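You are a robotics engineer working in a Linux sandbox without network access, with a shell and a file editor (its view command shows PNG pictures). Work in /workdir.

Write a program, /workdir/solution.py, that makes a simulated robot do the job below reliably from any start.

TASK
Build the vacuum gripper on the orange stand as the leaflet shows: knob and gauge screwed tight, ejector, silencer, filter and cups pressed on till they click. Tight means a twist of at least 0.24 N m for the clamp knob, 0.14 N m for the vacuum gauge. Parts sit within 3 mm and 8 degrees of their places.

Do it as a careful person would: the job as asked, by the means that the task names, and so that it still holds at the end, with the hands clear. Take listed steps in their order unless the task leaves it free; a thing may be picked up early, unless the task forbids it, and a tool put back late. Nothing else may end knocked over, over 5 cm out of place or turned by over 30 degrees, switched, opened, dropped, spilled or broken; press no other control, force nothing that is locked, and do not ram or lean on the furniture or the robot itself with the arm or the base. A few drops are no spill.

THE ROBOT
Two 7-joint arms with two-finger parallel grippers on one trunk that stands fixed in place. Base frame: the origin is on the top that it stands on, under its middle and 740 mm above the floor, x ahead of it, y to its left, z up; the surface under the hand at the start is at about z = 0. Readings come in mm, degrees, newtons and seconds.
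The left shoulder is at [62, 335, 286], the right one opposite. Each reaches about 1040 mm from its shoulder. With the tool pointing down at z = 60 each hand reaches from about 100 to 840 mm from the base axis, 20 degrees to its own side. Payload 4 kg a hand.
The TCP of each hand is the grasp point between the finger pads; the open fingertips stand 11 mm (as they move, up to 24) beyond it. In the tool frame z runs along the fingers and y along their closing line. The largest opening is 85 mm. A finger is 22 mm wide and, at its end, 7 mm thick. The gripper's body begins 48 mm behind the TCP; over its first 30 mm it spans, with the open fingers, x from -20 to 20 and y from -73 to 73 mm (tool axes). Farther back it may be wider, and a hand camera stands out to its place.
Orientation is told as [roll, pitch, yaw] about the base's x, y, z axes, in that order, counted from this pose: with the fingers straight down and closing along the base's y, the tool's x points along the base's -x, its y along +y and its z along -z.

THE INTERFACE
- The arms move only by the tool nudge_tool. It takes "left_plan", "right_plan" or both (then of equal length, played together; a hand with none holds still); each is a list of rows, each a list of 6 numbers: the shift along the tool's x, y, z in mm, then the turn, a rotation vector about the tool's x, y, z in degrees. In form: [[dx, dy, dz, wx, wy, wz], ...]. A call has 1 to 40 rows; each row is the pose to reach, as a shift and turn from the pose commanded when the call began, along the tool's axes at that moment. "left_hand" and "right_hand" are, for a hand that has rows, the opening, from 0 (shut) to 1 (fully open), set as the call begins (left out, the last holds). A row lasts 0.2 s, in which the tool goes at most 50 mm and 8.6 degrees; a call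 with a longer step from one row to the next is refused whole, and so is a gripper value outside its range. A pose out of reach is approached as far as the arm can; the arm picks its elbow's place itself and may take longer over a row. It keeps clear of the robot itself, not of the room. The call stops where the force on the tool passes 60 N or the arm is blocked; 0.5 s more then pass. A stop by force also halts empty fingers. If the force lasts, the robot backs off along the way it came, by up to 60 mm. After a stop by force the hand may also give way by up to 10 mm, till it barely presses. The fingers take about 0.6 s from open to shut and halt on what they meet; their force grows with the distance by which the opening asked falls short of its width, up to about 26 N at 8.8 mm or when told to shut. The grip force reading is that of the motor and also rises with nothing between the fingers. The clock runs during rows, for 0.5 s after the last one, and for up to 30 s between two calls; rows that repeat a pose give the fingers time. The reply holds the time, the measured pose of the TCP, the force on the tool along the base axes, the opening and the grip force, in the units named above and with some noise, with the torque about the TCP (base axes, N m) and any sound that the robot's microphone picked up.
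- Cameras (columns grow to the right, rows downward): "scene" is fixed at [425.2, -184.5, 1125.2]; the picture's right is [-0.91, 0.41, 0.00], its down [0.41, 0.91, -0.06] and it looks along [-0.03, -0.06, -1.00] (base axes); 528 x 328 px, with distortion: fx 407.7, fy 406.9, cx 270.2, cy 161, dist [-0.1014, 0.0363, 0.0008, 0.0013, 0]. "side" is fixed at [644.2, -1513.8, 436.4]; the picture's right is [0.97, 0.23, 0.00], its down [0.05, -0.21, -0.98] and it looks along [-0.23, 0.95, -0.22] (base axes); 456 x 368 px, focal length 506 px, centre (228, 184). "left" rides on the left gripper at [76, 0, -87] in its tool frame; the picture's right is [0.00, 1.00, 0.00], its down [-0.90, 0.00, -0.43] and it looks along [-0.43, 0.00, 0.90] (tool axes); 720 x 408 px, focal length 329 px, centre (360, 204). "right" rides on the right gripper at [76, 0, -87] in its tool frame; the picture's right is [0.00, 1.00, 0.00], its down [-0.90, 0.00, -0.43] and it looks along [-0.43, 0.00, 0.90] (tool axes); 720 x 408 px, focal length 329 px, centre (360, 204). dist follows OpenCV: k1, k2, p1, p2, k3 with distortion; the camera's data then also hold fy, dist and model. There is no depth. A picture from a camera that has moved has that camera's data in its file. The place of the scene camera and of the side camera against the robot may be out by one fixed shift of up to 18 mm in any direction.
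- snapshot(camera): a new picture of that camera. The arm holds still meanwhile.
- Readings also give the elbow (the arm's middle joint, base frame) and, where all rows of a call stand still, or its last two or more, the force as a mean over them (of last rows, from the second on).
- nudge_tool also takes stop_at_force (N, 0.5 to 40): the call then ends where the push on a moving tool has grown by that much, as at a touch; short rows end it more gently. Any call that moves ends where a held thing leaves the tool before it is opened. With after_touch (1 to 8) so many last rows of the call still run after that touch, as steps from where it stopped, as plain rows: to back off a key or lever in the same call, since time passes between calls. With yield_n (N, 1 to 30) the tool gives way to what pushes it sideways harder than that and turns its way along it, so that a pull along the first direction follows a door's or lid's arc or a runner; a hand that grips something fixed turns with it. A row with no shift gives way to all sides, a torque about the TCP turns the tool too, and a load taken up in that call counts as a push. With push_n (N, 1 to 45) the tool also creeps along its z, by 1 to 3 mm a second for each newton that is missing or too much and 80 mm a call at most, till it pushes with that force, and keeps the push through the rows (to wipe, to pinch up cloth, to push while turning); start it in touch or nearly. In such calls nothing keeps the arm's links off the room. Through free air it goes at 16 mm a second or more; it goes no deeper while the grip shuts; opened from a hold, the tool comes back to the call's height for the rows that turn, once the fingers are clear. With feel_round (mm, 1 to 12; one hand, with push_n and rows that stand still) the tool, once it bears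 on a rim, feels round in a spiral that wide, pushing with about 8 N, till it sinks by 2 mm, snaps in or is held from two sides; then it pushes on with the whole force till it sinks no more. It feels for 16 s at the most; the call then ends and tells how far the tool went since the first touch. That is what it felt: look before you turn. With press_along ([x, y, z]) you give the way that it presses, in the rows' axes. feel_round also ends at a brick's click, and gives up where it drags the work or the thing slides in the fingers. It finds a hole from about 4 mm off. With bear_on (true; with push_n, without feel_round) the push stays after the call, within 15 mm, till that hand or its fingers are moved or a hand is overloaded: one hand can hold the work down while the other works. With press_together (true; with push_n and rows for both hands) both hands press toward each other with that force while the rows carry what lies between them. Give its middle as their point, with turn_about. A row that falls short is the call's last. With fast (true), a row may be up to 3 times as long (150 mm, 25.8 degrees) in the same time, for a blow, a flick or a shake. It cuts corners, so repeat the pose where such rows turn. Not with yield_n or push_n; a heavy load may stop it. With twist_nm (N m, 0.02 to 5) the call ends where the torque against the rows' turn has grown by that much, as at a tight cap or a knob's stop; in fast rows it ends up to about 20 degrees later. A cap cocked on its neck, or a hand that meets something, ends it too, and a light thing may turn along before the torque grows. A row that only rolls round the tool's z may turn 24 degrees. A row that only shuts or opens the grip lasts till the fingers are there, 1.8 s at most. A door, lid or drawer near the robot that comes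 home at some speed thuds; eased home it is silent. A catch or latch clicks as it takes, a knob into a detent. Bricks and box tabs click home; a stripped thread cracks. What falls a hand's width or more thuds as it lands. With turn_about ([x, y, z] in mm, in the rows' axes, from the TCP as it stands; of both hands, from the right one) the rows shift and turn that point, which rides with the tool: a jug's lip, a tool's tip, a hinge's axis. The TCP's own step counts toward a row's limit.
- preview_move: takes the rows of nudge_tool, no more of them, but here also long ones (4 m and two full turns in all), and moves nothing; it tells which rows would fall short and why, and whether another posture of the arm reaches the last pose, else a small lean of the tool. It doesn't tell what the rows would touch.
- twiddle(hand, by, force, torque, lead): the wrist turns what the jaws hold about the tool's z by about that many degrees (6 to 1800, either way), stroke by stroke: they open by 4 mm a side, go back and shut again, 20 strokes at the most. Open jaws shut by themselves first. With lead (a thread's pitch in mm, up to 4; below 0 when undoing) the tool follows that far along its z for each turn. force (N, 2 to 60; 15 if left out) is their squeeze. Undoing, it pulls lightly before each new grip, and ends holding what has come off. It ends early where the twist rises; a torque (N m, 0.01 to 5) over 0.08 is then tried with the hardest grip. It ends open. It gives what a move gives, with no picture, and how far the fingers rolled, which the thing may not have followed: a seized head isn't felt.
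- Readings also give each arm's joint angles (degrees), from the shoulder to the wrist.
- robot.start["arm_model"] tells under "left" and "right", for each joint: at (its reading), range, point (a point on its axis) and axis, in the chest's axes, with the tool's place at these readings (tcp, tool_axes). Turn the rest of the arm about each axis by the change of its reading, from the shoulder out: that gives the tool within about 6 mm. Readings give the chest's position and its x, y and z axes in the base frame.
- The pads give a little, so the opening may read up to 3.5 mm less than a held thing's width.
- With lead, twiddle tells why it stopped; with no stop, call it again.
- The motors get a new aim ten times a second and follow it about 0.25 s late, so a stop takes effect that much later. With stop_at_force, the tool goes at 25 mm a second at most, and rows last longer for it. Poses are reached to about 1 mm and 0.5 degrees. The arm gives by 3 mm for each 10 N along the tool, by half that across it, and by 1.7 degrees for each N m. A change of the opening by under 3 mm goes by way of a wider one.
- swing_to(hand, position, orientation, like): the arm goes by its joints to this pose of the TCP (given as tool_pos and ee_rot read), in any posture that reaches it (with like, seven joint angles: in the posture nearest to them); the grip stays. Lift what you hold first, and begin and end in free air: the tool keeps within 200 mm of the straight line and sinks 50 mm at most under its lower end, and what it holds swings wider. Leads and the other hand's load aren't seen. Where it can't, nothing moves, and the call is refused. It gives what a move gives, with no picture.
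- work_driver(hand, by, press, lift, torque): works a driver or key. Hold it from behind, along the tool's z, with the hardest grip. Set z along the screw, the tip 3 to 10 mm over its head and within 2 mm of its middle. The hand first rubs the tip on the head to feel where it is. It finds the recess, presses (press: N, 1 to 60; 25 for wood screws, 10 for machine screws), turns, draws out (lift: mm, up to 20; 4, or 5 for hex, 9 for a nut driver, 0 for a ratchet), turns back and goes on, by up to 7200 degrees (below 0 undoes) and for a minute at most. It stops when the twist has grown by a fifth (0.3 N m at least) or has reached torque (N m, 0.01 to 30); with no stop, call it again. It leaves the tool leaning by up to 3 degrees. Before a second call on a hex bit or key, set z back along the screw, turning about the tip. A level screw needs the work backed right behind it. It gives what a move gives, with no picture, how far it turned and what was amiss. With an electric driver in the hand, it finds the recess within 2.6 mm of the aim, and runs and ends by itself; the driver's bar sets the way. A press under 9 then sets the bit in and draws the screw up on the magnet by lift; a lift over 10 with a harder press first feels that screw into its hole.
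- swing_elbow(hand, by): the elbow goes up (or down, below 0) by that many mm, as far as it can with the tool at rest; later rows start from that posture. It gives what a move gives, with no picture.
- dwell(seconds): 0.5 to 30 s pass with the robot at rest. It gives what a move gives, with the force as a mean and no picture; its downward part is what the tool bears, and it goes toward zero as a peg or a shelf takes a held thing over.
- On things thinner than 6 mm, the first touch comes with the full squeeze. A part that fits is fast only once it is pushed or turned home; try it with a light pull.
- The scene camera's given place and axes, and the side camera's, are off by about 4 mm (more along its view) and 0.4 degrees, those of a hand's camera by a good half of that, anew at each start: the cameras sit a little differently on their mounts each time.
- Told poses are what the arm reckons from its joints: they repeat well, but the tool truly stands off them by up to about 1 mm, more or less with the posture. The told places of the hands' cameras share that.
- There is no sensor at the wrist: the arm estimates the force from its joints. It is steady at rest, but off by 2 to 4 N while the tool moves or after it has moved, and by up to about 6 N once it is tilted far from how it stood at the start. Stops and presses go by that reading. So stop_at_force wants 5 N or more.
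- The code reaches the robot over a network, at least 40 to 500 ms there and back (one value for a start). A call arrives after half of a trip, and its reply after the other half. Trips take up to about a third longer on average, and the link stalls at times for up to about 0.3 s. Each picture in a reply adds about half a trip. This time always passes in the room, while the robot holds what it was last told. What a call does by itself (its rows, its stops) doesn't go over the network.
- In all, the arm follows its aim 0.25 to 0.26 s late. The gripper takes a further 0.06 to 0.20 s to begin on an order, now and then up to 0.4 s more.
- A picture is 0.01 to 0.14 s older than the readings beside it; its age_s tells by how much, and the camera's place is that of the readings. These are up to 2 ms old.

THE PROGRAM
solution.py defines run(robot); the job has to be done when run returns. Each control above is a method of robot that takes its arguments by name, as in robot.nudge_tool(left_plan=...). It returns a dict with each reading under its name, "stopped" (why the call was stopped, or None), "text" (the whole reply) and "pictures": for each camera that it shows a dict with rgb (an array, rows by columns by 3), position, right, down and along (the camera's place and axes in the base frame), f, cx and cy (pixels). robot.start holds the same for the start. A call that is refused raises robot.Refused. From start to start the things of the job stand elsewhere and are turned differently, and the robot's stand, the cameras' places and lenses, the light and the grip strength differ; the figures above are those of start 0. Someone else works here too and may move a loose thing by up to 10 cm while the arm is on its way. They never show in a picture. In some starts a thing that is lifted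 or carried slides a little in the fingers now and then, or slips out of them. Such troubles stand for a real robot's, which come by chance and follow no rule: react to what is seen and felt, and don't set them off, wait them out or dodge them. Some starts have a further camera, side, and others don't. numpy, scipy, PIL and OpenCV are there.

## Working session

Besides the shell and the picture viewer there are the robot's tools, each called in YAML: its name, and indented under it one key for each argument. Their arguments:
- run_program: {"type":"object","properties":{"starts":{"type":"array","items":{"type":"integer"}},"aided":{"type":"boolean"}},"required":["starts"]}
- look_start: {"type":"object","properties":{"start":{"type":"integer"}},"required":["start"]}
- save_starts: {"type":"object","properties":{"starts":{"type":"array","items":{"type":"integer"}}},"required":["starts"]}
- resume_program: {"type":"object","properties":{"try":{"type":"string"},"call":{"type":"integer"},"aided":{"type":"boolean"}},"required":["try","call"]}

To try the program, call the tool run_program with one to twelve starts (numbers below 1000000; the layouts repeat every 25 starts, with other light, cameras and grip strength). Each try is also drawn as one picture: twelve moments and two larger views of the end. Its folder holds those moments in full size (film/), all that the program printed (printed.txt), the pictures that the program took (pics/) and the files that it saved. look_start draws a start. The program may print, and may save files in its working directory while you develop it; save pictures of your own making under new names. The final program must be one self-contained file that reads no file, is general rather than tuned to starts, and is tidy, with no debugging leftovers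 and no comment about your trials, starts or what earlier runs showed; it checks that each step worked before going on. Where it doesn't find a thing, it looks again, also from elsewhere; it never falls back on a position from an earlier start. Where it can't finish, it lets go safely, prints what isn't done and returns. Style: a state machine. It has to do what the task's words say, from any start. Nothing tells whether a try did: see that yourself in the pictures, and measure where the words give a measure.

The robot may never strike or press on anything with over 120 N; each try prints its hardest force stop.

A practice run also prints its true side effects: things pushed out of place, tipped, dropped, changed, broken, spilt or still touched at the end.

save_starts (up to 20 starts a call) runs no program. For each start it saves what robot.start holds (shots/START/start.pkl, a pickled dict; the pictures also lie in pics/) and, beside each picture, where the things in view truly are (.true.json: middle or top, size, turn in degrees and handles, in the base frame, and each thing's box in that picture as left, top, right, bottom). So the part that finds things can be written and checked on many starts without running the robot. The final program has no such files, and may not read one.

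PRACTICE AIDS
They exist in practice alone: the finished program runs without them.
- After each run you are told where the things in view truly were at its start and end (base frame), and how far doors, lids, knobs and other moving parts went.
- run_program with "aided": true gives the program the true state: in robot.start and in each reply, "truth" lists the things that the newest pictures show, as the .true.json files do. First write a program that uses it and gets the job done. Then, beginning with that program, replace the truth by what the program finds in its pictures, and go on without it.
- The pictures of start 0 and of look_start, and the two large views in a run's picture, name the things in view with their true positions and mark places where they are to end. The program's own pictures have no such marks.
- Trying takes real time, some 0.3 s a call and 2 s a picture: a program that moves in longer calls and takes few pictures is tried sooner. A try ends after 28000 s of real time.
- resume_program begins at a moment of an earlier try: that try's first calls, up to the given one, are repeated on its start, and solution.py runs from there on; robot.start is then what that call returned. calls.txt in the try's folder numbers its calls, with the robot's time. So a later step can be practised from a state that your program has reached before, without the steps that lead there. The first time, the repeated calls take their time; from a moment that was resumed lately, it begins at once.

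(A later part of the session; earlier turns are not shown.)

run_program:
  starts: [415,416,417,418,419,420,421,422,423,441,443,444]
  aided: true

```text
start 415: the program ran to its end; ended at 1714 s after 593 calls; force stops 0; side effects: none; picture: runs/022_start415/film.png
truly, at the start (base frame, mm): adapter plate middle [329.0, -51.0, 6.0], turned 138.0 degrees; gripper frame middle [182.0, 123.0, 29.0], turned -126.0 degrees; washer middle [287.0, -290.0, 15.0], turned -58.0 degrees; stem sleeve middle [497.0, 228.0, 18.0], turned -27.0 degrees; stem sleeve middle [436.0, 303.0, 18.0], turned -109.0 degrees; stem sleeve middle [355.0, -302.0, 18.0], turned -116.0 degrees; stem sleeve middle [413.0, 184.0, 27.0], turned 54.0 degrees; clamp knob middle [312.0, -125.0, 8.0], turned -13.0 degrees; vacuum gauge middle [508.0, -421.0, 14.0], turned 6.0 degrees; ejector middle [432.0, -91.0, 17.0], turned -157.0 degrees; silencer middle [207.0, -168.0, 12.0], turned 31.0 degrees; air filter middle [225.0, -226.0, 16.0], turned 49.0 degrees; suction cup middle [434.0, -400.0, 23.0], turned 7.0 degrees; suction cup middle [443.0, -284.0, 14.0], turned -20.0 degrees; suction cup middle [452.0, -230.0, 14.0], turned -87.0 degrees; suction cup middle [254.0, -378.0, 14.0], turned 16.0 degrees
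truly, at the end (base frame, mm): adapter plate middle [352.0, -200.0, 46.0], turned -90.0 degrees; gripper frame middle [352.0, -200.0, 81.0], turned -90.0 degrees; washer middle [353.0, -200.0, 66.0], turned -29.0 degrees; stem sleeve middle [400.0, -288.0, 82.0], turned -117.0 degrees; stem sleeve middle [401.0, -113.0, 82.0], turned 37.0 degrees; stem sleeve middle [304.0, -287.0, 82.0], turned 18.0 degrees; stem sleeve middle [304.0, -112.0, 82.0], turned 36.0 degrees; clamp knob middle [352.0, -200.0, 76.0], turned -11.0 degrees; vacuum gauge middle [352.0, -258.0, 78.0], turned 175.0 degrees; ejector middle [353.0, -154.0, 81.0], turned -156.0 degrees; silencer middle [353.0, -154.0, 102.0], turned 31.0 degrees; air filter middle [353.0, -112.0, 80.0], turned 48.0 degrees; suction cup middle [304.0, -288.0, 114.0], turned 67.0 degrees; suction cup middle [503.0, -412.0, 12.0], turned 34.0 degrees; suction cup middle [401.0, -112.0, 114.0], turned 63.0 degrees; suction cup middle [400.0, -288.0, 114.0], turned -74.0 degrees
grasp: the fingers shut to 0 mm, which is not the clamp knob
The adapter plate is on.
The gripper frame is on.
The washer is on.
The clamp knob is on.
The vacuum gauge is on.
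The ejector is on.
The silencer is on.
The air filter is on.
The stem sleeve is on.
The stem sleeve is on.
The stem sleeve is on.
The stem sleeve is on.
The suction cup is on.
carry: the right arm didn't get there: stopped (right hand): the held thing left the tool; the commanded pose is now the measured one
The suction cup is on.
The suction cup is on.
Not done: suction cup.

start 416: the program ran to its end; ended at 1189 s after 512 calls; force stops 0; side effects: none; picture: runs/022_start416/film.png
truly, at the start (base frame, mm): adapter plate middle [258.0, 225.0, 6.0], turned -107.0 degrees; gripper frame middle [364.0, 330.0, 29.0], turned 158.0 degrees; washer middle [203.0, 82.0, 15.0], turned -124.0 degrees; stem sleeve middle [502.0, 443.0, 18.0], turned -147.0 degrees; stem sleeve middle [413.0, 171.0, 18.0], turned -94.0 degrees; stem sleeve middle [342.0, 173.0, 18.0], turned 25.0 degrees; stem sleeve middle [661.0, 216.0, 18.0], turned -60.0 degrees; clamp knob middle [255.0, -149.0, 8.0], turned -18.0 degrees; vacuum gauge middle [111.0, 57.0, 14.0], turned 170.0 degrees; ejector middle [378.0, 60.0, 17.0], turned 148.0 degrees; silencer middle [71.0, -68.0, 12.0], turned 103.0 degrees; air filter middle [91.0, -110.0, 25.0], turned 106.0 degrees; suction cup middle [243.0, 139.0, 14.0], turned -156.0 degrees; suction cup middle [144.0, -18.0, 14.0], turned -9.0 degrees; suction cup middle [87.0, 124.0, 14.0], turned -166.0 degrees; suction cup middle [227.0, -302.0, 14.0], turned -61.0 degrees
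truly, at the end (base frame, mm): adapter plate middle [319.0, 105.0, 46.0], turned -135.0 degrees; gripper frame middle [320.0, 104.0, 81.0], turned -135.0 degrees; washer middle [320.0, 105.0, 66.0], turned -102.0 degrees; stem sleeve middle [349.0, 200.0, 82.0], turned -146.0 degrees; stem sleeve middle [224.0, 77.0, 82.0], turned 175.0 degrees; stem sleeve middle [291.0, 9.0, 82.0], turned -126.0 degrees; stem sleeve middle [416.0, 132.0, 82.0], turned 91.0 degrees; clamp knob middle [320.0, 105.0, 76.0], turned -44.0 degrees; vacuum gauge middle [279.0, 64.0, 78.0], turned -167.0 degrees; ejector middle [353.0, 137.0, 81.0], turned 118.0 degrees; silencer middle [353.0, 137.0, 102.0], turned 104.0 degrees; air filter middle [382.0, 167.0, 80.0], turned -44.0 degrees; suction cup middle [291.0, 8.0, 114.0], turned -126.0 degrees; suction cup middle [416.0, 133.0, 114.0], turned -69.0 degrees; suction cup middle [224.0, 76.0, 114.0], turned -166.0 degrees; suction cup middle [348.0, 201.0, 114.0], turned -152.0 degrees
carry: the washer has slipped out of the fingers
The adapter plate is on.
The gripper frame is on.
The washer is on.
The clamp knob is on.
The vacuum gauge is on.
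The ejector is on.
The silencer is on.
The air filter is on.
The stem sleeve is on.
The stem sleeve is on.
The stem sleeve is on.
The stem sleeve is on.
The suction cup is on.
The suction cup is on.
The suction cup is on.
The suction cup is on.
The vacuum gripper is built.

start 417: the program ran to its end; ended at 1497 s after 576 calls; force stops 0; side effects: none; picture: runs/022_start417/film.png
truly, at the start (base frame, mm): adapter plate middle [268.0, 43.0, 6.0], turned 151.0 degrees; gripper frame middle [254.0, 198.0, 29.0], turned -17.0 degrees; washer middle [242.0, -154.0, 15.0], turned -76.0 degrees; stem sleeve middle [449.0, 295.0, 18.0], turned -54.0 degrees; stem sleeve middle [463.0, 41.0, 8.0], turned -143.0 degrees; stem sleeve middle [416.0, -44.0, 18.0], turned 90.0 degrees; stem sleeve middle [386.0, 10.0, 18.0], turned 55.0 degrees; clamp knob middle [226.0, -317.0, 8.0], turned 111.0 degrees; vacuum gauge middle [208.0, -475.0, 14.0], turned -159.0 degrees; ejector middle [326.0, -488.0, 17.0], turned -155.0 degrees; silencer middle [162.0, -305.0, 12.0], turned 157.0 degrees; air filter middle [613.0, -296.0, 16.0], turned 6.0 degrees; suction cup middle [162.0, -193.0, 14.0], turned -117.0 degrees; suction cup middle [319.0, -206.0, 14.0], turned 161.0 degrees; suction cup middle [252.0, -44.0, 14.0], turned -56.0 degrees; suction cup middle [420.0, -193.0, 14.0], turned 111.0 degrees
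truly, at the end (base frame, mm): adapter plate middle [352.0, -100.0, 46.0], turned -90.0 degrees; gripper frame middle [352.0, -100.0, 81.0], turned -90.0 degrees; washer middle [352.0, -100.0, 66.0], turned -76.0 degrees; stem sleeve middle [400.0, -11.0, 82.0], turned 112.0 degrees; stem sleeve middle [304.0, -13.0, 82.0], turned -111.0 degrees; stem sleeve middle [401.0, -187.0, 82.0], turned -104.0 degrees; stem sleeve middle [305.0, -189.0, 82.0], turned -6.0 degrees; clamp knob middle [352.0, -100.0, 76.0], turned 109.0 degrees; vacuum gauge middle [353.0, -158.0, 78.0], turned -150.0 degrees; ejector middle [352.0, -54.0, 81.0], turned -154.0 degrees; silencer middle [352.0, -54.0, 102.0], turned 68.0 degrees; air filter middle [352.0, -12.0, 80.0], turned 37.0 degrees; suction cup middle [400.0, -11.0, 114.0], turned 46.0 degrees; suction cup middle [305.0, -188.0, 114.0], turned -109.0 degrees; suction cup middle [304.0, -12.0, 114.0], turned 5.0 degrees; suction cup middle [401.0, -187.0, 114.0], turned 73.0 degrees
carry: the suction cup has slipped out of the fingers
The adapter plate is on.
The gripper frame is on.
The washer is on.
The clamp knob is on.
The vacuum gauge is on.
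The ejector is on.
The silencer is on.
The air filter is on.
The stem sleeve is on.
The stem sleeve is on.
The stem sleeve is on.
The stem sleeve is on.
The suction cup is on.
The suction cup is on.
The suction cup isn't home yet.
The suction cup is on.
The suction cup is on.
The vacuum gripper is built.

start 418: the program ran to its end; ended at 1202 s after 488 calls; force stops 0; side effects: none; picture: runs/022_start418/film.png
truly, at the start (base frame, mm): adapter plate middle [307.0, -217.0, 6.0], turned 66.0 degrees; gripper frame middle [444.0, 356.0, 29.0], turned -30.0 degrees; washer middle [202.0, 158.0, 15.0], turned -118.0 degrees; stem sleeve middle [425.0, 169.0, 18.0], turned 78.0 degrees; stem sleeve middle [241.0, 272.0, 18.0], turned -143.0 degrees; stem sleeve middle [652.0, 277.0, 18.0], turned -156.0 degrees; stem sleeve middle [290.0, 140.0, 26.0], turned -85.0 degrees; clamp knob middle [81.0, 93.0, 8.0], turned 75.0 degrees; vacuum gauge middle [125.0, -68.0, 23.0], turned -67.0 degrees; ejector middle [343.0, -15.0, 17.0], turned 54.0 degrees; silencer middle [157.0, 79.0, 12.0], turned 69.0 degrees; air filter middle [285.0, -27.0, 16.0], turned 75.0 degrees; suction cup middle [382.0, 42.0, 14.0], turned -137.0 degrees; suction cup middle [429.0, 96.0, 14.0], turned -32.0 degrees; suction cup middle [257.0, 102.0, 22.0], turned -131.0 degrees; suction cup middle [22.0, -93.0, 14.0], turned 102.0 degrees
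truly, at the end (base frame, mm): gripper frame middle [320.0, 105.0, 81.0], turned -135.0 degrees; washer middle [320.0, 105.0, 66.0], turned -119.0 degrees; stem sleeve middle [291.0, 9.0, 82.0], turned -41.0 degrees; stem sleeve middle [416.0, 133.0, 82.0], turned 37.0 degrees; stem sleeve middle [349.0, 200.0, 82.0], turned 23.0 degrees; stem sleeve middle [224.0, 77.0, 82.0], turned -53.0 degrees; clamp knob middle [320.0, 105.0, 76.0], turned 60.0 degrees; vacuum gauge middle [278.0, 64.0, 78.0], turned -25.0 degrees; ejector middle [352.0, 137.0, 81.0], turned 54.0 degrees; silencer middle [352.0, 137.0, 102.0], turned 69.0 degrees; air filter middle [382.0, 167.0, 80.0], turned 105.0 degrees; suction cup middle [223.0, 77.0, 114.0], turned -137.0 degrees; suction cup middle [291.0, 9.0, 114.0], turned 27.0 degrees; suction cup middle [416.0, 133.0, 114.0], turned 33.0 degrees; suction cup middle [349.0, 201.0, 114.0], turned -64.0 degrees
approach: the adapter plate isn't as it was
The adapter plate is on.
The gripper frame is on.
The washer is on.
The clamp knob is on.
The vacuum gauge is on.
The ejector is on.
The silencer is on.
The air filter is on.
The stem sleeve is on.
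The stem sleeve is on.
The stem sleeve is on.
The stem sleeve is on.
The suction cup is on.
The suction cup is on.
The suction cup is on.
The suction cup is on.
The vacuum gripper is built.

start 419: the program ran to its end; ended at 2053 s after 638 calls; force stops 0; side effects: none; picture: runs/022_start419/film.png
truly, at the start (base frame, mm): adapter plate middle [441.0, -267.0, 6.0], turned -131.0 degrees; gripper frame middle [195.0, 125.0, 29.0], turned 60.0 degrees; washer middle [235.0, -266.0, 15.0], turned -127.0 degrees; stem sleeve middle [371.0, -41.0, 18.0], turned 19.0 degrees; stem sleeve middle [294.0, -39.0, 18.0], turned -76.0 degrees; stem sleeve middle [326.0, 193.0, 18.0], turned -54.0 degrees; stem sleeve middle [182.0, -173.0, 18.0], turned -147.0 degrees; clamp knob middle [247.0, -510.0, 8.0], turned 124.0 degrees; vacuum gauge middle [139.0, -376.0, 14.0], turned 123.0 degrees; ejector middle [359.0, -251.0, 26.0], turned -146.0 degrees; silencer middle [247.0, -348.0, 12.0], turned -122.0 degrees; air filter middle [466.0, -339.0, 16.0], turned -34.0 degrees; suction cup middle [588.0, -464.0, 14.0], turned 91.0 degrees; suction cup middle [360.0, -523.0, 23.0], turned -122.0 degrees; suction cup middle [500.0, -584.0, 14.0], turned 41.0 degrees; suction cup middle [346.0, -418.0, 23.0], turned -146.0 degrees
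truly, at the end (base frame, mm): adapter plate middle [352.0, -200.0, 46.0], turned -90.0 degrees; gripper frame middle [352.0, -200.0, 81.0], turned -90.0 degrees; washer middle [352.0, -200.0, 66.0], turned -120.0 degrees; stem sleeve middle [305.0, -288.0, 82.0], turned -42.0 degrees; stem sleeve middle [400.0, -287.0, 82.0], turned 102.0 degrees; stem sleeve middle [400.0, -111.0, 82.0], turned 142.0 degrees; stem sleeve middle [304.0, -112.0, 82.0], turned 78.0 degrees; clamp knob middle [352.0, -200.0, 76.0], turned 99.0 degrees; vacuum gauge middle [353.0, -258.0, 78.0], turned -141.0 degrees; ejector middle [352.0, -154.0, 81.0], turned -178.0 degrees; silencer middle [352.0, -154.0, 102.0], turned -121.0 degrees; air filter middle [352.0, -112.0, 80.0], turned -18.0 degrees; suction cup middle [401.0, -287.0, 114.0], turned -74.0 degrees; suction cup middle [360.0, -523.0, 23.0], turned -122.0 degrees; suction cup middle [305.0, -288.0, 114.0], turned -18.0 degrees; suction cup middle [400.0, -111.0, 114.0], turned 35.0 degrees
The adapter plate is on.
The gripper frame is on.
grasp: the fingers shut to 0 mm, which is not the washer
The washer is on.
The clamp knob is on.
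The vacuum gauge is on.
The ejector is on.
The silencer is on.
The air filter is on.
The stem sleeve is on.
The stem sleeve is on.
The stem sleeve is on.
The stem sleeve is on.
The suction cup is on.
The suction cup is on.
The suction cup is on.
Not done: suction cup.

start 420: the program ran to its end; ended at 1187 s after 452 calls; force stops 0; side effects: none; picture: runs/022_start420/film.png
truly, at the start (base frame, mm): adapter plate middle [286.0, -281.0, 6.0], turned 47.0 degrees; gripper frame middle [125.0, -120.0, 29.0], turned -152.0 degrees; washer middle [375.0, -334.0, 15.0], turned -43.0 degrees; stem sleeve middle [215.0, 6.0, 18.0], turned 125.0 degrees; stem sleeve middle [232.0, 186.0, 18.0], turned -138.0 degrees; stem sleeve middle [375.0, -15.0, 18.0], turned -156.0 degrees; stem sleeve middle [378.0, -253.0, 18.0], turned -111.0 degrees; clamp knob middle [445.0, -90.0, 8.0], turned -83.0 degrees; vacuum gauge middle [395.0, -421.0, 14.0], turned -62.0 degrees; ejector middle [632.0, -569.0, 17.0], turned -82.0 degrees; silencer middle [546.0, -522.0, 12.0], turned -128.0 degrees; air filter middle [537.0, -190.0, 16.0], turned 14.0 degrees; suction cup middle [454.0, -342.0, 14.0], turned -39.0 degrees; suction cup middle [300.0, -208.0, 14.0], turned 149.0 degrees; suction cup middle [608.0, -237.0, 14.0], turned 143.0 degrees; suction cup middle [547.0, -451.0, 14.0], turned -99.0 degrees
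truly, at the end (base frame, mm): adapter plate middle [391.0, -175.0, 46.0], turned -45.0 degrees; gripper frame middle [390.0, -175.0, 81.0], turned -45.0 degrees; washer middle [391.0, -176.0, 66.0], turned -43.0 degrees; stem sleeve middle [362.0, -79.0, 82.0], turned -96.0 degrees; stem sleeve middle [294.0, -147.0, 82.0], turned -108.0 degrees; stem sleeve middle [486.0, -203.0, 82.0], turned 70.0 degrees; stem sleeve middle [419.0, -271.0, 82.0], turned -128.0 degrees; clamp knob middle [390.0, -175.0, 76.0], turned -103.0 degrees; vacuum gauge middle [431.0, -216.0, 78.0], turned 169.0 degrees; ejector middle [358.0, -142.0, 81.0], turned -86.0 degrees; silencer middle [358.0, -142.0, 102.0], turned -127.0 degrees; air filter middle [328.0, -113.0, 80.0], turned -45.0 degrees; suction cup middle [362.0, -79.0, 114.0], turned 172.0 degrees; suction cup middle [486.0, -203.0, 114.0], turned 59.0 degrees; suction cup middle [294.0, -147.0, 114.0], turned -112.0 degrees; suction cup middle [419.0, -271.0, 114.0], turned 82.0 degrees
carry: the adapter plate has slipped out of the fingers
The adapter plate is on.
The gripper frame is on.
The washer is on.
The clamp knob isn't home yet.
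The clamp knob is on.
The vacuum gauge isn't home yet.
The vacuum gauge is on.
The ejector isn't home yet.
The ejector is on.
The silencer is on.
The air filter is on.
The stem sleeve is on.
The stem sleeve is on.
The stem sleeve is on.
The stem sleeve is on.
The suction cup is on.
The suction cup is on.
The suction cup is on.
The suction cup is on.
The vacuum gripper is built.

start 421: the program ran to its end; ended at 1342 s after 492 calls; force stops 0; side effects: none; picture: runs/022_start421/film.png
truly, at the start (base frame, mm): adapter plate middle [248.0, -434.0, 6.0], turned 161.0 degrees; gripper frame middle [161.0, 131.0, 29.0], turned -159.0 degrees; washer middle [256.0, -170.0, 15.0], turned -98.0 degrees; stem sleeve middle [446.0, -39.0, 18.0], turned -170.0 degrees; stem sleeve middle [443.0, 48.0, 27.0], turned 174.0 degrees; stem sleeve middle [382.0, 401.0, 18.0], turned -21.0 degrees; stem sleeve middle [365.0, 304.0, 18.0], turned -127.0 degrees; clamp knob middle [349.0, -9.0, 8.0], turned -78.0 degrees; vacuum gauge middle [164.0, -331.0, 14.0], turned 179.0 degrees; ejector middle [162.0, -28.0, 17.0], turned -39.0 degrees; silencer middle [487.0, -410.0, 12.0], turned 168.0 degrees; air filter middle [501.0, -355.0, 16.0], turned -27.0 degrees; suction cup middle [391.0, -63.0, 22.0], turned -96.0 degrees; suction cup middle [556.0, -424.0, 14.0], turned 6.0 degrees; suction cup middle [170.0, -233.0, 14.0], turned -25.0 degrees; suction cup middle [331.0, -504.0, 14.0], turned 173.0 degrees
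truly, at the end (base frame, mm): adapter plate middle [352.0, -100.0, 46.0], turned -90.0 degrees; gripper frame middle [352.0, -100.0, 81.0], turned -90.0 degrees; washer middle [352.0, -100.0, 66.0], turned -90.0 degrees; stem sleeve middle [304.0, -13.0, 82.0], turned -169.0 degrees; stem sleeve middle [401.0, -188.0, 82.0], turned 17.0 degrees; stem sleeve middle [305.0, -189.0, 82.0], turned -21.0 degrees; stem sleeve middle [399.0, -13.0, 82.0], turned -114.0 degrees; clamp knob middle [352.0, -100.0, 76.0], turned -67.0 degrees; vacuum gauge middle [353.0, -158.0, 78.0], turned -174.0 degrees; ejector middle [352.0, -54.0, 81.0], turned -54.0 degrees; silencer middle [352.0, -54.0, 102.0], turned 170.0 degrees; air filter middle [352.0, -12.0, 80.0], turned -13.0 degrees; suction cup middle [401.0, -188.0, 114.0], turned 70.0 degrees; suction cup middle [305.0, -189.0, 114.0], turned 6.0 degrees; suction cup middle [304.0, -13.0, 114.0], turned -160.0 degrees; suction cup middle [400.0, -12.0, 114.0], turned -112.0 degrees
approach: the suction cup isn't as it was
The adapter plate is on.
The gripper frame is on.
grasp: the fingers shut to 0 mm, which is not the washer
The washer is on.
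The clamp knob is on.
grasp: the fingers shut to 0 mm, which is not the vacuum gauge
The vacuum gauge is on.
The ejector is on.
The silencer is on.
The air filter is on.
The stem sleeve is on.
The stem sleeve is on.
carry: the left arm didn't get there: stopped (left hand): the held thing left the tool; the commanded pose is now the measured one
The stem sleeve is on.
The stem sleeve is on.
The suction cup is on.
The suction cup is on.
The suction cup is on.
The suction cup is on.
The vacuum gripper is built.

start 422: the program ran to its end; ended at 1255 s after 489 calls; force stops 0; side effects: none; picture: runs/022_start422/film.png
truly, at the start (base frame, mm): adapter plate middle [246.0, -85.0, 6.0], turned -85.0 degrees; gripper frame middle [223.0, 242.0, 29.0], turned 83.0 degrees; washer middle [245.0, -189.0, 15.0], turned -65.0 degrees; stem sleeve middle [428.0, -22.0, 18.0], turned -42.0 degrees; stem sleeve middle [446.0, -122.0, 18.0], turned 20.0 degrees; stem sleeve middle [354.0, -185.0, 18.0], turned -96.0 degrees; stem sleeve middle [388.0, 5.0, 18.0], turned -30.0 degrees; clamp knob middle [321.0, -542.0, 8.0], turned 109.0 degrees; vacuum gauge middle [490.0, -419.0, 14.0], turned -99.0 degrees; ejector middle [461.0, -204.0, 17.0], turned 46.0 degrees; silencer middle [447.0, 23.0, 12.0], turned -44.0 degrees; air filter middle [307.0, -206.0, 16.0], turned 133.0 degrees; suction cup middle [170.0, -59.0, 14.0], turned 172.0 degrees; suction cup middle [288.0, -260.0, 14.0], turned -95.0 degrees; suction cup middle [247.0, -365.0, 14.0], turned 84.0 degrees; suction cup middle [537.0, -284.0, 14.0], turned 64.0 degrees
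truly, at the end (base frame, mm): adapter plate middle [353.0, -100.0, 46.0], turned -90.0 degrees; gripper frame middle [352.0, -100.0, 81.0], turned -90.0 degrees; washer middle [352.0, -100.0, 66.0], turned -62.0 degrees; stem sleeve middle [305.0, -12.0, 82.0], turned -72.0 degrees; stem sleeve middle [401.0, -12.0, 82.0], turned 19.0 degrees; stem sleeve middle [304.0, -187.0, 82.0], turned -96.0 degrees; stem sleeve middle [400.0, -188.0, 82.0], turned -74.0 degrees; clamp knob middle [352.0, -100.0, 76.0], turned 90.0 degrees; vacuum gauge middle [352.0, -158.0, 78.0], turned 39.0 degrees; ejector middle [353.0, -54.0, 81.0], turned 30.0 degrees; silencer middle [353.0, -54.0, 102.0], turned -44.0 degrees; air filter middle [353.0, -12.0, 80.0], turned 163.0 degrees; suction cup middle [401.0, -12.0, 114.0], turned 21.0 degrees; suction cup middle [305.0, -12.0, 114.0], turned -6.0 degrees; suction cup middle [304.0, -188.0, 114.0], turned 84.0 degrees; suction cup middle [400.0, -188.0, 114.0], turned -101.0 degrees
The adapter plate is on.
The gripper frame is on.
grasp: the fingers shut to 0 mm, which is not the washer
The washer is on.
The clamp knob is on.
The vacuum gauge is on.
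The ejector is on.
The silencer is on.
The air filter is on.
The stem sleeve is on.
The stem sleeve is on.
The stem sleeve is on.
The stem sleeve is on.
The suction cup is on.
The suction cup is on.
The suction cup is on.
The suction cup is on.
The vacuum gripper is built.

start 423: the program ran to its end; ended at 1497 s after 610 calls; force stops 0; side effects: none; picture: runs/022_start423/film.png
truly, at the start (base frame, mm): adapter plate middle [357.0, -53.0, 6.0], turned 70.0 degrees; gripper frame middle [213.0, 177.0, 29.0], turned 74.0 degrees; washer middle [149.0, -184.0, 15.0], turned -72.0 degrees; stem sleeve middle [285.0, -70.0, 18.0], turned 96.0 degrees; stem sleeve middle [582.0, 142.0, 18.0], turned -10.0 degrees; stem sleeve middle [478.0, 252.0, 18.0], turned 115.0 degrees; stem sleeve middle [267.0, -12.0, 18.0], turned -62.0 degrees; clamp knob middle [66.0, -156.0, 8.0], turned 131.0 degrees; vacuum gauge middle [141.0, -286.0, 14.0], turned 67.0 degrees; ejector middle [359.0, -557.0, 17.0], turned 20.0 degrees; silencer middle [400.0, -177.0, 12.0], turned 48.0 degrees; air filter middle [374.0, -158.0, 10.0], turned -99.0 degrees; suction cup middle [195.0, -410.0, 14.0], turned 132.0 degrees; suction cup middle [356.0, -249.0, 14.0], turned 154.0 degrees; suction cup middle [221.0, -70.0, 14.0], turned 162.0 degrees; suction cup middle [430.0, -423.0, 14.0], turned 60.0 degrees
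truly, at the end (base frame, mm): adapter plate middle [302.0, -150.0, 46.0], turned -90.0 degrees; gripper frame middle [302.0, -150.0, 81.0], turned -90.0 degrees; stem sleeve middle [254.0, -238.0, 82.0], turned 156.0 degrees; stem sleeve middle [254.0, -63.0, 82.0], turned 38.0 degrees; stem sleeve middle [349.0, -62.0, 82.0], turned -108.0 degrees; stem sleeve middle [350.0, -238.0, 82.0], turned 147.0 degrees; clamp knob middle [302.0, -150.0, 76.0], turned 115.0 degrees; vacuum gauge middle [302.0, -208.0, 78.0], turned -153.0 degrees; ejector middle [302.0, -104.0, 81.0], turned -168.0 degrees; silencer middle [302.0, -104.0, 102.0], turned 48.0 degrees; air filter middle [302.0, -62.0, 80.0], turned -165.0 degrees; suction cup middle [254.0, -62.0, 114.0], turned -123.0 degrees; suction cup middle [350.0, -238.0, 114.0], turned -56.0 degrees; suction cup middle [254.0, -238.0, 114.0], turned 27.0 degrees; suction cup middle [350.0, -62.0, 114.0], turned 60.0 degrees
The adapter plate is on.
carry: the gripper frame has slipped out of the fingers
The gripper frame is on.
The washer is on.
The clamp knob is on.
The vacuum gauge is on.
carry: the right arm didn't get there: stopped (right hand): the held thing left the tool; the commanded pose is now the measured one
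The ejector is on.
The silencer is on.
The air filter is on.
The stem sleeve is on.
The stem sleeve is on.
carry: the left arm didn't get there: stopped (left hand): the held thing left the tool; the commanded pose is now the measured one
The stem sleeve is on.
The stem sleeve is on.
The suction cup is on.
The suction cup is on.
The suction cup is on.
The suction cup is on.
The vacuum gripper is built.

start 441: the program ran to its end; ended at 1450 s after 534 calls; force stops 0; side effects: none; picture: runs/022_start441/film.png
truly, at the start (base frame, mm): adapter plate middle [258.0, 225.0, 6.0], turned -107.0 degrees; gripper frame middle [364.0, 330.0, 29.0], turned 158.0 degrees; washer middle [203.0, 82.0, 15.0], turned -124.0 degrees; stem sleeve middle [502.0, 443.0, 18.0], turned -146.0 degrees; stem sleeve middle [413.0, 171.0, 18.0], turned -94.0 degrees; stem sleeve middle [342.0, 173.0, 18.0], turned 25.0 degrees; stem sleeve middle [660.0, 216.0, 18.0], turned -60.0 degrees; clamp knob middle [255.0, -148.0, 8.0], turned -18.0 degrees; vacuum gauge middle [111.0, 57.0, 14.0], turned 170.0 degrees; ejector middle [378.0, 60.0, 17.0], turned 148.0 degrees; silencer middle [71.0, -68.0, 12.0], turned 103.0 degrees; air filter middle [91.0, -110.0, 25.0], turned 106.0 degrees; suction cup middle [242.0, 139.0, 14.0], turned -156.0 degrees; suction cup middle [144.0, -18.0, 14.0], turned -9.0 degrees; suction cup middle [87.0, 124.0, 14.0], turned -166.0 degrees; suction cup middle [227.0, -302.0, 14.0], turned -61.0 degrees
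truly, at the end (base frame, mm): adapter plate middle [320.0, 105.0, 46.0], turned -135.0 degrees; gripper frame middle [320.0, 105.0, 81.0], turned -135.0 degrees; washer middle [320.0, 104.0, 66.0], turned -154.0 degrees; stem sleeve middle [502.0, 443.0, 18.0], turned -146.0 degrees; stem sleeve middle [491.0, 120.0, 18.0], turned -64.0 degrees; stem sleeve middle [151.0, 180.0, 18.0], turned 25.0 degrees; stem sleeve middle [660.0, 216.0, 18.0], turned -60.0 degrees; clamp knob middle [320.0, 105.0, 76.0], turned -30.0 degrees; vacuum gauge middle [279.0, 64.0, 78.0], turned -171.0 degrees; ejector middle [352.0, 137.0, 81.0], turned 118.0 degrees; silencer middle [352.0, 137.0, 102.0], turned 1.0 degrees; air filter middle [289.0, -158.0, 11.0], turned 148.0 degrees; suction cup middle [231.0, 160.0, 14.0], turned -156.0 degrees; suction cup middle [144.0, -18.0, 14.0], turned -9.0 degrees; suction cup middle [87.0, 124.0, 14.0], turned -166.0 degrees; suction cup middle [227.0, -302.0, 14.0], turned -61.0 degrees
The adapter plate is on.
The gripper frame is on.
The washer is on.
The clamp knob is on.
The vacuum gauge is on.
The ejector is on.
set_down: the left hand fell short of its pose
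grasp: the fingers met something on their way to the silencer
The silencer is on.
set_down: the right hand fell short of its pose
set_down: the air filter isn't as it was
grasp: the fingers met something on their way to the air filter
grasp: the fingers met something on their way to the air filter
grasp: the fingers met something on their way to the air filter
grasp: the fingers met something on their way to the air filter
grasp: the fingers met something on their way to the air filter
grasp: the fingers met something on their way to the air filter
grasp: the fingers met something on their way to the air filter
grasp: the fingers met something on their way to the air filter
grasp: the fingers met something on their way to the air filter
grasp: the fingers met something on their way to the air filter
grasp: the fingers met something on their way to the air filter
Not done: air filter, stem sleeve, stem sleeve, stem sleeve, stem sleeve, suction cup, suction cup, suction cup, suction cup.

start 443: the program ran to its end; ended at 1229 s after 489 calls; force stops 0; side effects: none; picture: runs/022_start443/film.png
truly, at the start (base frame, mm): adapter plate middle [307.0, -217.0, 6.0], turned 66.0 degrees; gripper frame middle [444.0, 356.0, 29.0], turned -30.0 degrees; washer middle [202.0, 158.0, 15.0], turned -118.0 degrees; stem sleeve middle [425.0, 169.0, 18.0], turned 78.0 degrees; stem sleeve middle [241.0, 272.0, 18.0], turned -143.0 degrees; stem sleeve middle [652.0, 277.0, 18.0], turned -156.0 degrees; stem sleeve middle [290.0, 140.0, 26.0], turned -85.0 degrees; clamp knob middle [81.0, 93.0, 8.0], turned 75.0 degrees; vacuum gauge middle [125.0, -68.0, 23.0], turned -67.0 degrees; ejector middle [343.0, -15.0, 17.0], turned 54.0 degrees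; silencer middle [157.0, 79.0, 12.0], turned 69.0 degrees; air filter middle [285.0, -27.0, 16.0], turned 75.0 degrees; suction cup middle [382.0, 42.0, 14.0], turned -137.0 degrees; suction cup middle [429.0, 96.0, 14.0], turned -32.0 degrees; suction cup middle [257.0, 102.0, 22.0], turned -131.0 degrees; suction cup middle [22.0, -93.0, 14.0], turned 102.0 degrees
truly, at the end (base frame, mm): adapter plate middle [320.0, 106.0, 46.0], turned -135.0 degrees; gripper frame middle [320.0, 104.0, 81.0], turned -135.0 degrees; washer middle [320.0, 105.0, 66.0], turned -119.0 degrees; stem sleeve middle [291.0, 8.0, 82.0], turned -37.0 degrees; stem sleeve middle [415.0, 133.0, 82.0], turned 23.0 degrees; stem sleeve middle [348.0, 200.0, 82.0], turned 24.0 degrees; stem sleeve middle [224.0, 76.0, 82.0], turned -115.0 degrees; clamp knob middle [320.0, 105.0, 76.0], turned 57.0 degrees; vacuum gauge middle [279.0, 63.0, 78.0], turned -21.0 degrees; ejector middle [352.0, 137.0, 81.0], turned 54.0 degrees; silencer middle [352.0, 137.0, 102.0], turned 70.0 degrees; air filter middle [382.0, 167.0, 80.0], turned -180.0 degrees; suction cup middle [416.0, 133.0, 114.0], turned 59.0 degrees; suction cup middle [224.0, 76.0, 114.0], turned -62.0 degrees; suction cup middle [292.0, 8.0, 114.0], turned -71.0 degrees; suction cup middle [348.0, 201.0, 114.0], turned -34.0 degrees
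The adapter plate is on.
The gripper frame is on.
The washer is on.
The clamp knob is on.
The vacuum gauge is on.
The ejector is on.
The silencer is on.
The air filter is on.
The stem sleeve is on.
The stem sleeve is on.
The stem sleeve is on.
The stem sleeve is on.
The suction cup is on.
The suction cup is on.
The suction cup is on.
carry: the suction cup has slipped out of the fingers
The suction cup is on.
The vacuum gripper is built.

start 444: the program ran to its end; ended at 1860 s after 629 calls; force stops 0; side effects: none; picture: runs/022_start444/film.png
truly, at the start (base frame, mm): adapter plate middle [441.0, -267.0, 6.0], turned -131.0 degrees; gripper frame middle [195.0, 125.0, 29.0], turned 60.0 degrees; washer middle [235.0, -266.0, 15.0], turned -127.0 degrees; stem sleeve middle [371.0, -41.0, 18.0], turned 19.0 degrees; stem sleeve middle [294.0, -39.0, 18.0], turned -76.0 degrees; stem sleeve middle [326.0, 193.0, 18.0], turned -54.0 degrees; stem sleeve middle [182.0, -173.0, 18.0], turned -147.0 degrees; clamp knob middle [247.0, -510.0, 8.0], turned 124.0 degrees; vacuum gauge middle [139.0, -376.0, 14.0], turned 123.0 degrees; ejector middle [359.0, -251.0, 26.0], turned -146.0 degrees; silencer middle [247.0, -348.0, 12.0], turned -122.0 degrees; air filter middle [466.0, -339.0, 16.0], turned -34.0 degrees; suction cup middle [588.0, -464.0, 14.0], turned 91.0 degrees; suction cup middle [360.0, -523.0, 23.0], turned -122.0 degrees; suction cup middle [500.0, -584.0, 14.0], turned 41.0 degrees; suction cup middle [346.0, -418.0, 23.0], turned -146.0 degrees
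truly, at the end (base frame, mm): adapter plate middle [352.0, -200.0, 46.0], turned -90.0 degrees; gripper frame middle [353.0, -200.0, 81.0], turned -90.0 degrees; washer middle [352.0, -200.0, 66.0], turned -127.0 degrees; stem sleeve middle [400.0, -288.0, 82.0], turned -174.0 degrees; stem sleeve middle [304.0, -287.0, 82.0], turned -145.0 degrees; stem sleeve middle [305.0, -111.0, 82.0], turned -53.0 degrees; stem sleeve middle [400.0, -112.0, 82.0], turned 53.0 degrees; clamp knob middle [352.0, -200.0, 76.0], turned 102.0 degrees; vacuum gauge middle [352.0, -258.0, 78.0], turned -68.0 degrees; ejector middle [353.0, -154.0, 81.0], turned -135.0 degrees; silencer middle [353.0, -154.0, 102.0], turned -122.0 degrees; air filter middle [353.0, -112.0, 80.0], turned -18.0 degrees; suction cup middle [400.0, -288.0, 114.0], turned -74.0 degrees; suction cup middle [360.0, -523.0, 23.0], turned -122.0 degrees; suction cup middle [304.0, -288.0, 114.0], turned -17.0 degrees; suction cup middle [401.0, -112.0, 114.0], turned 48.0 degrees
The adapter plate is on.
The gripper frame is on.
The washer is on.
The clamp knob is on.
The vacuum gauge is on.
The ejector is on.
The silencer is on.
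The air filter is on.
The stem sleeve is on.
The stem sleeve is on.
The stem sleeve is on.
The stem sleeve is on.
The suction cup is on.
The suction cup is on.
The suction cup is on.
Not done: suction cup.
```

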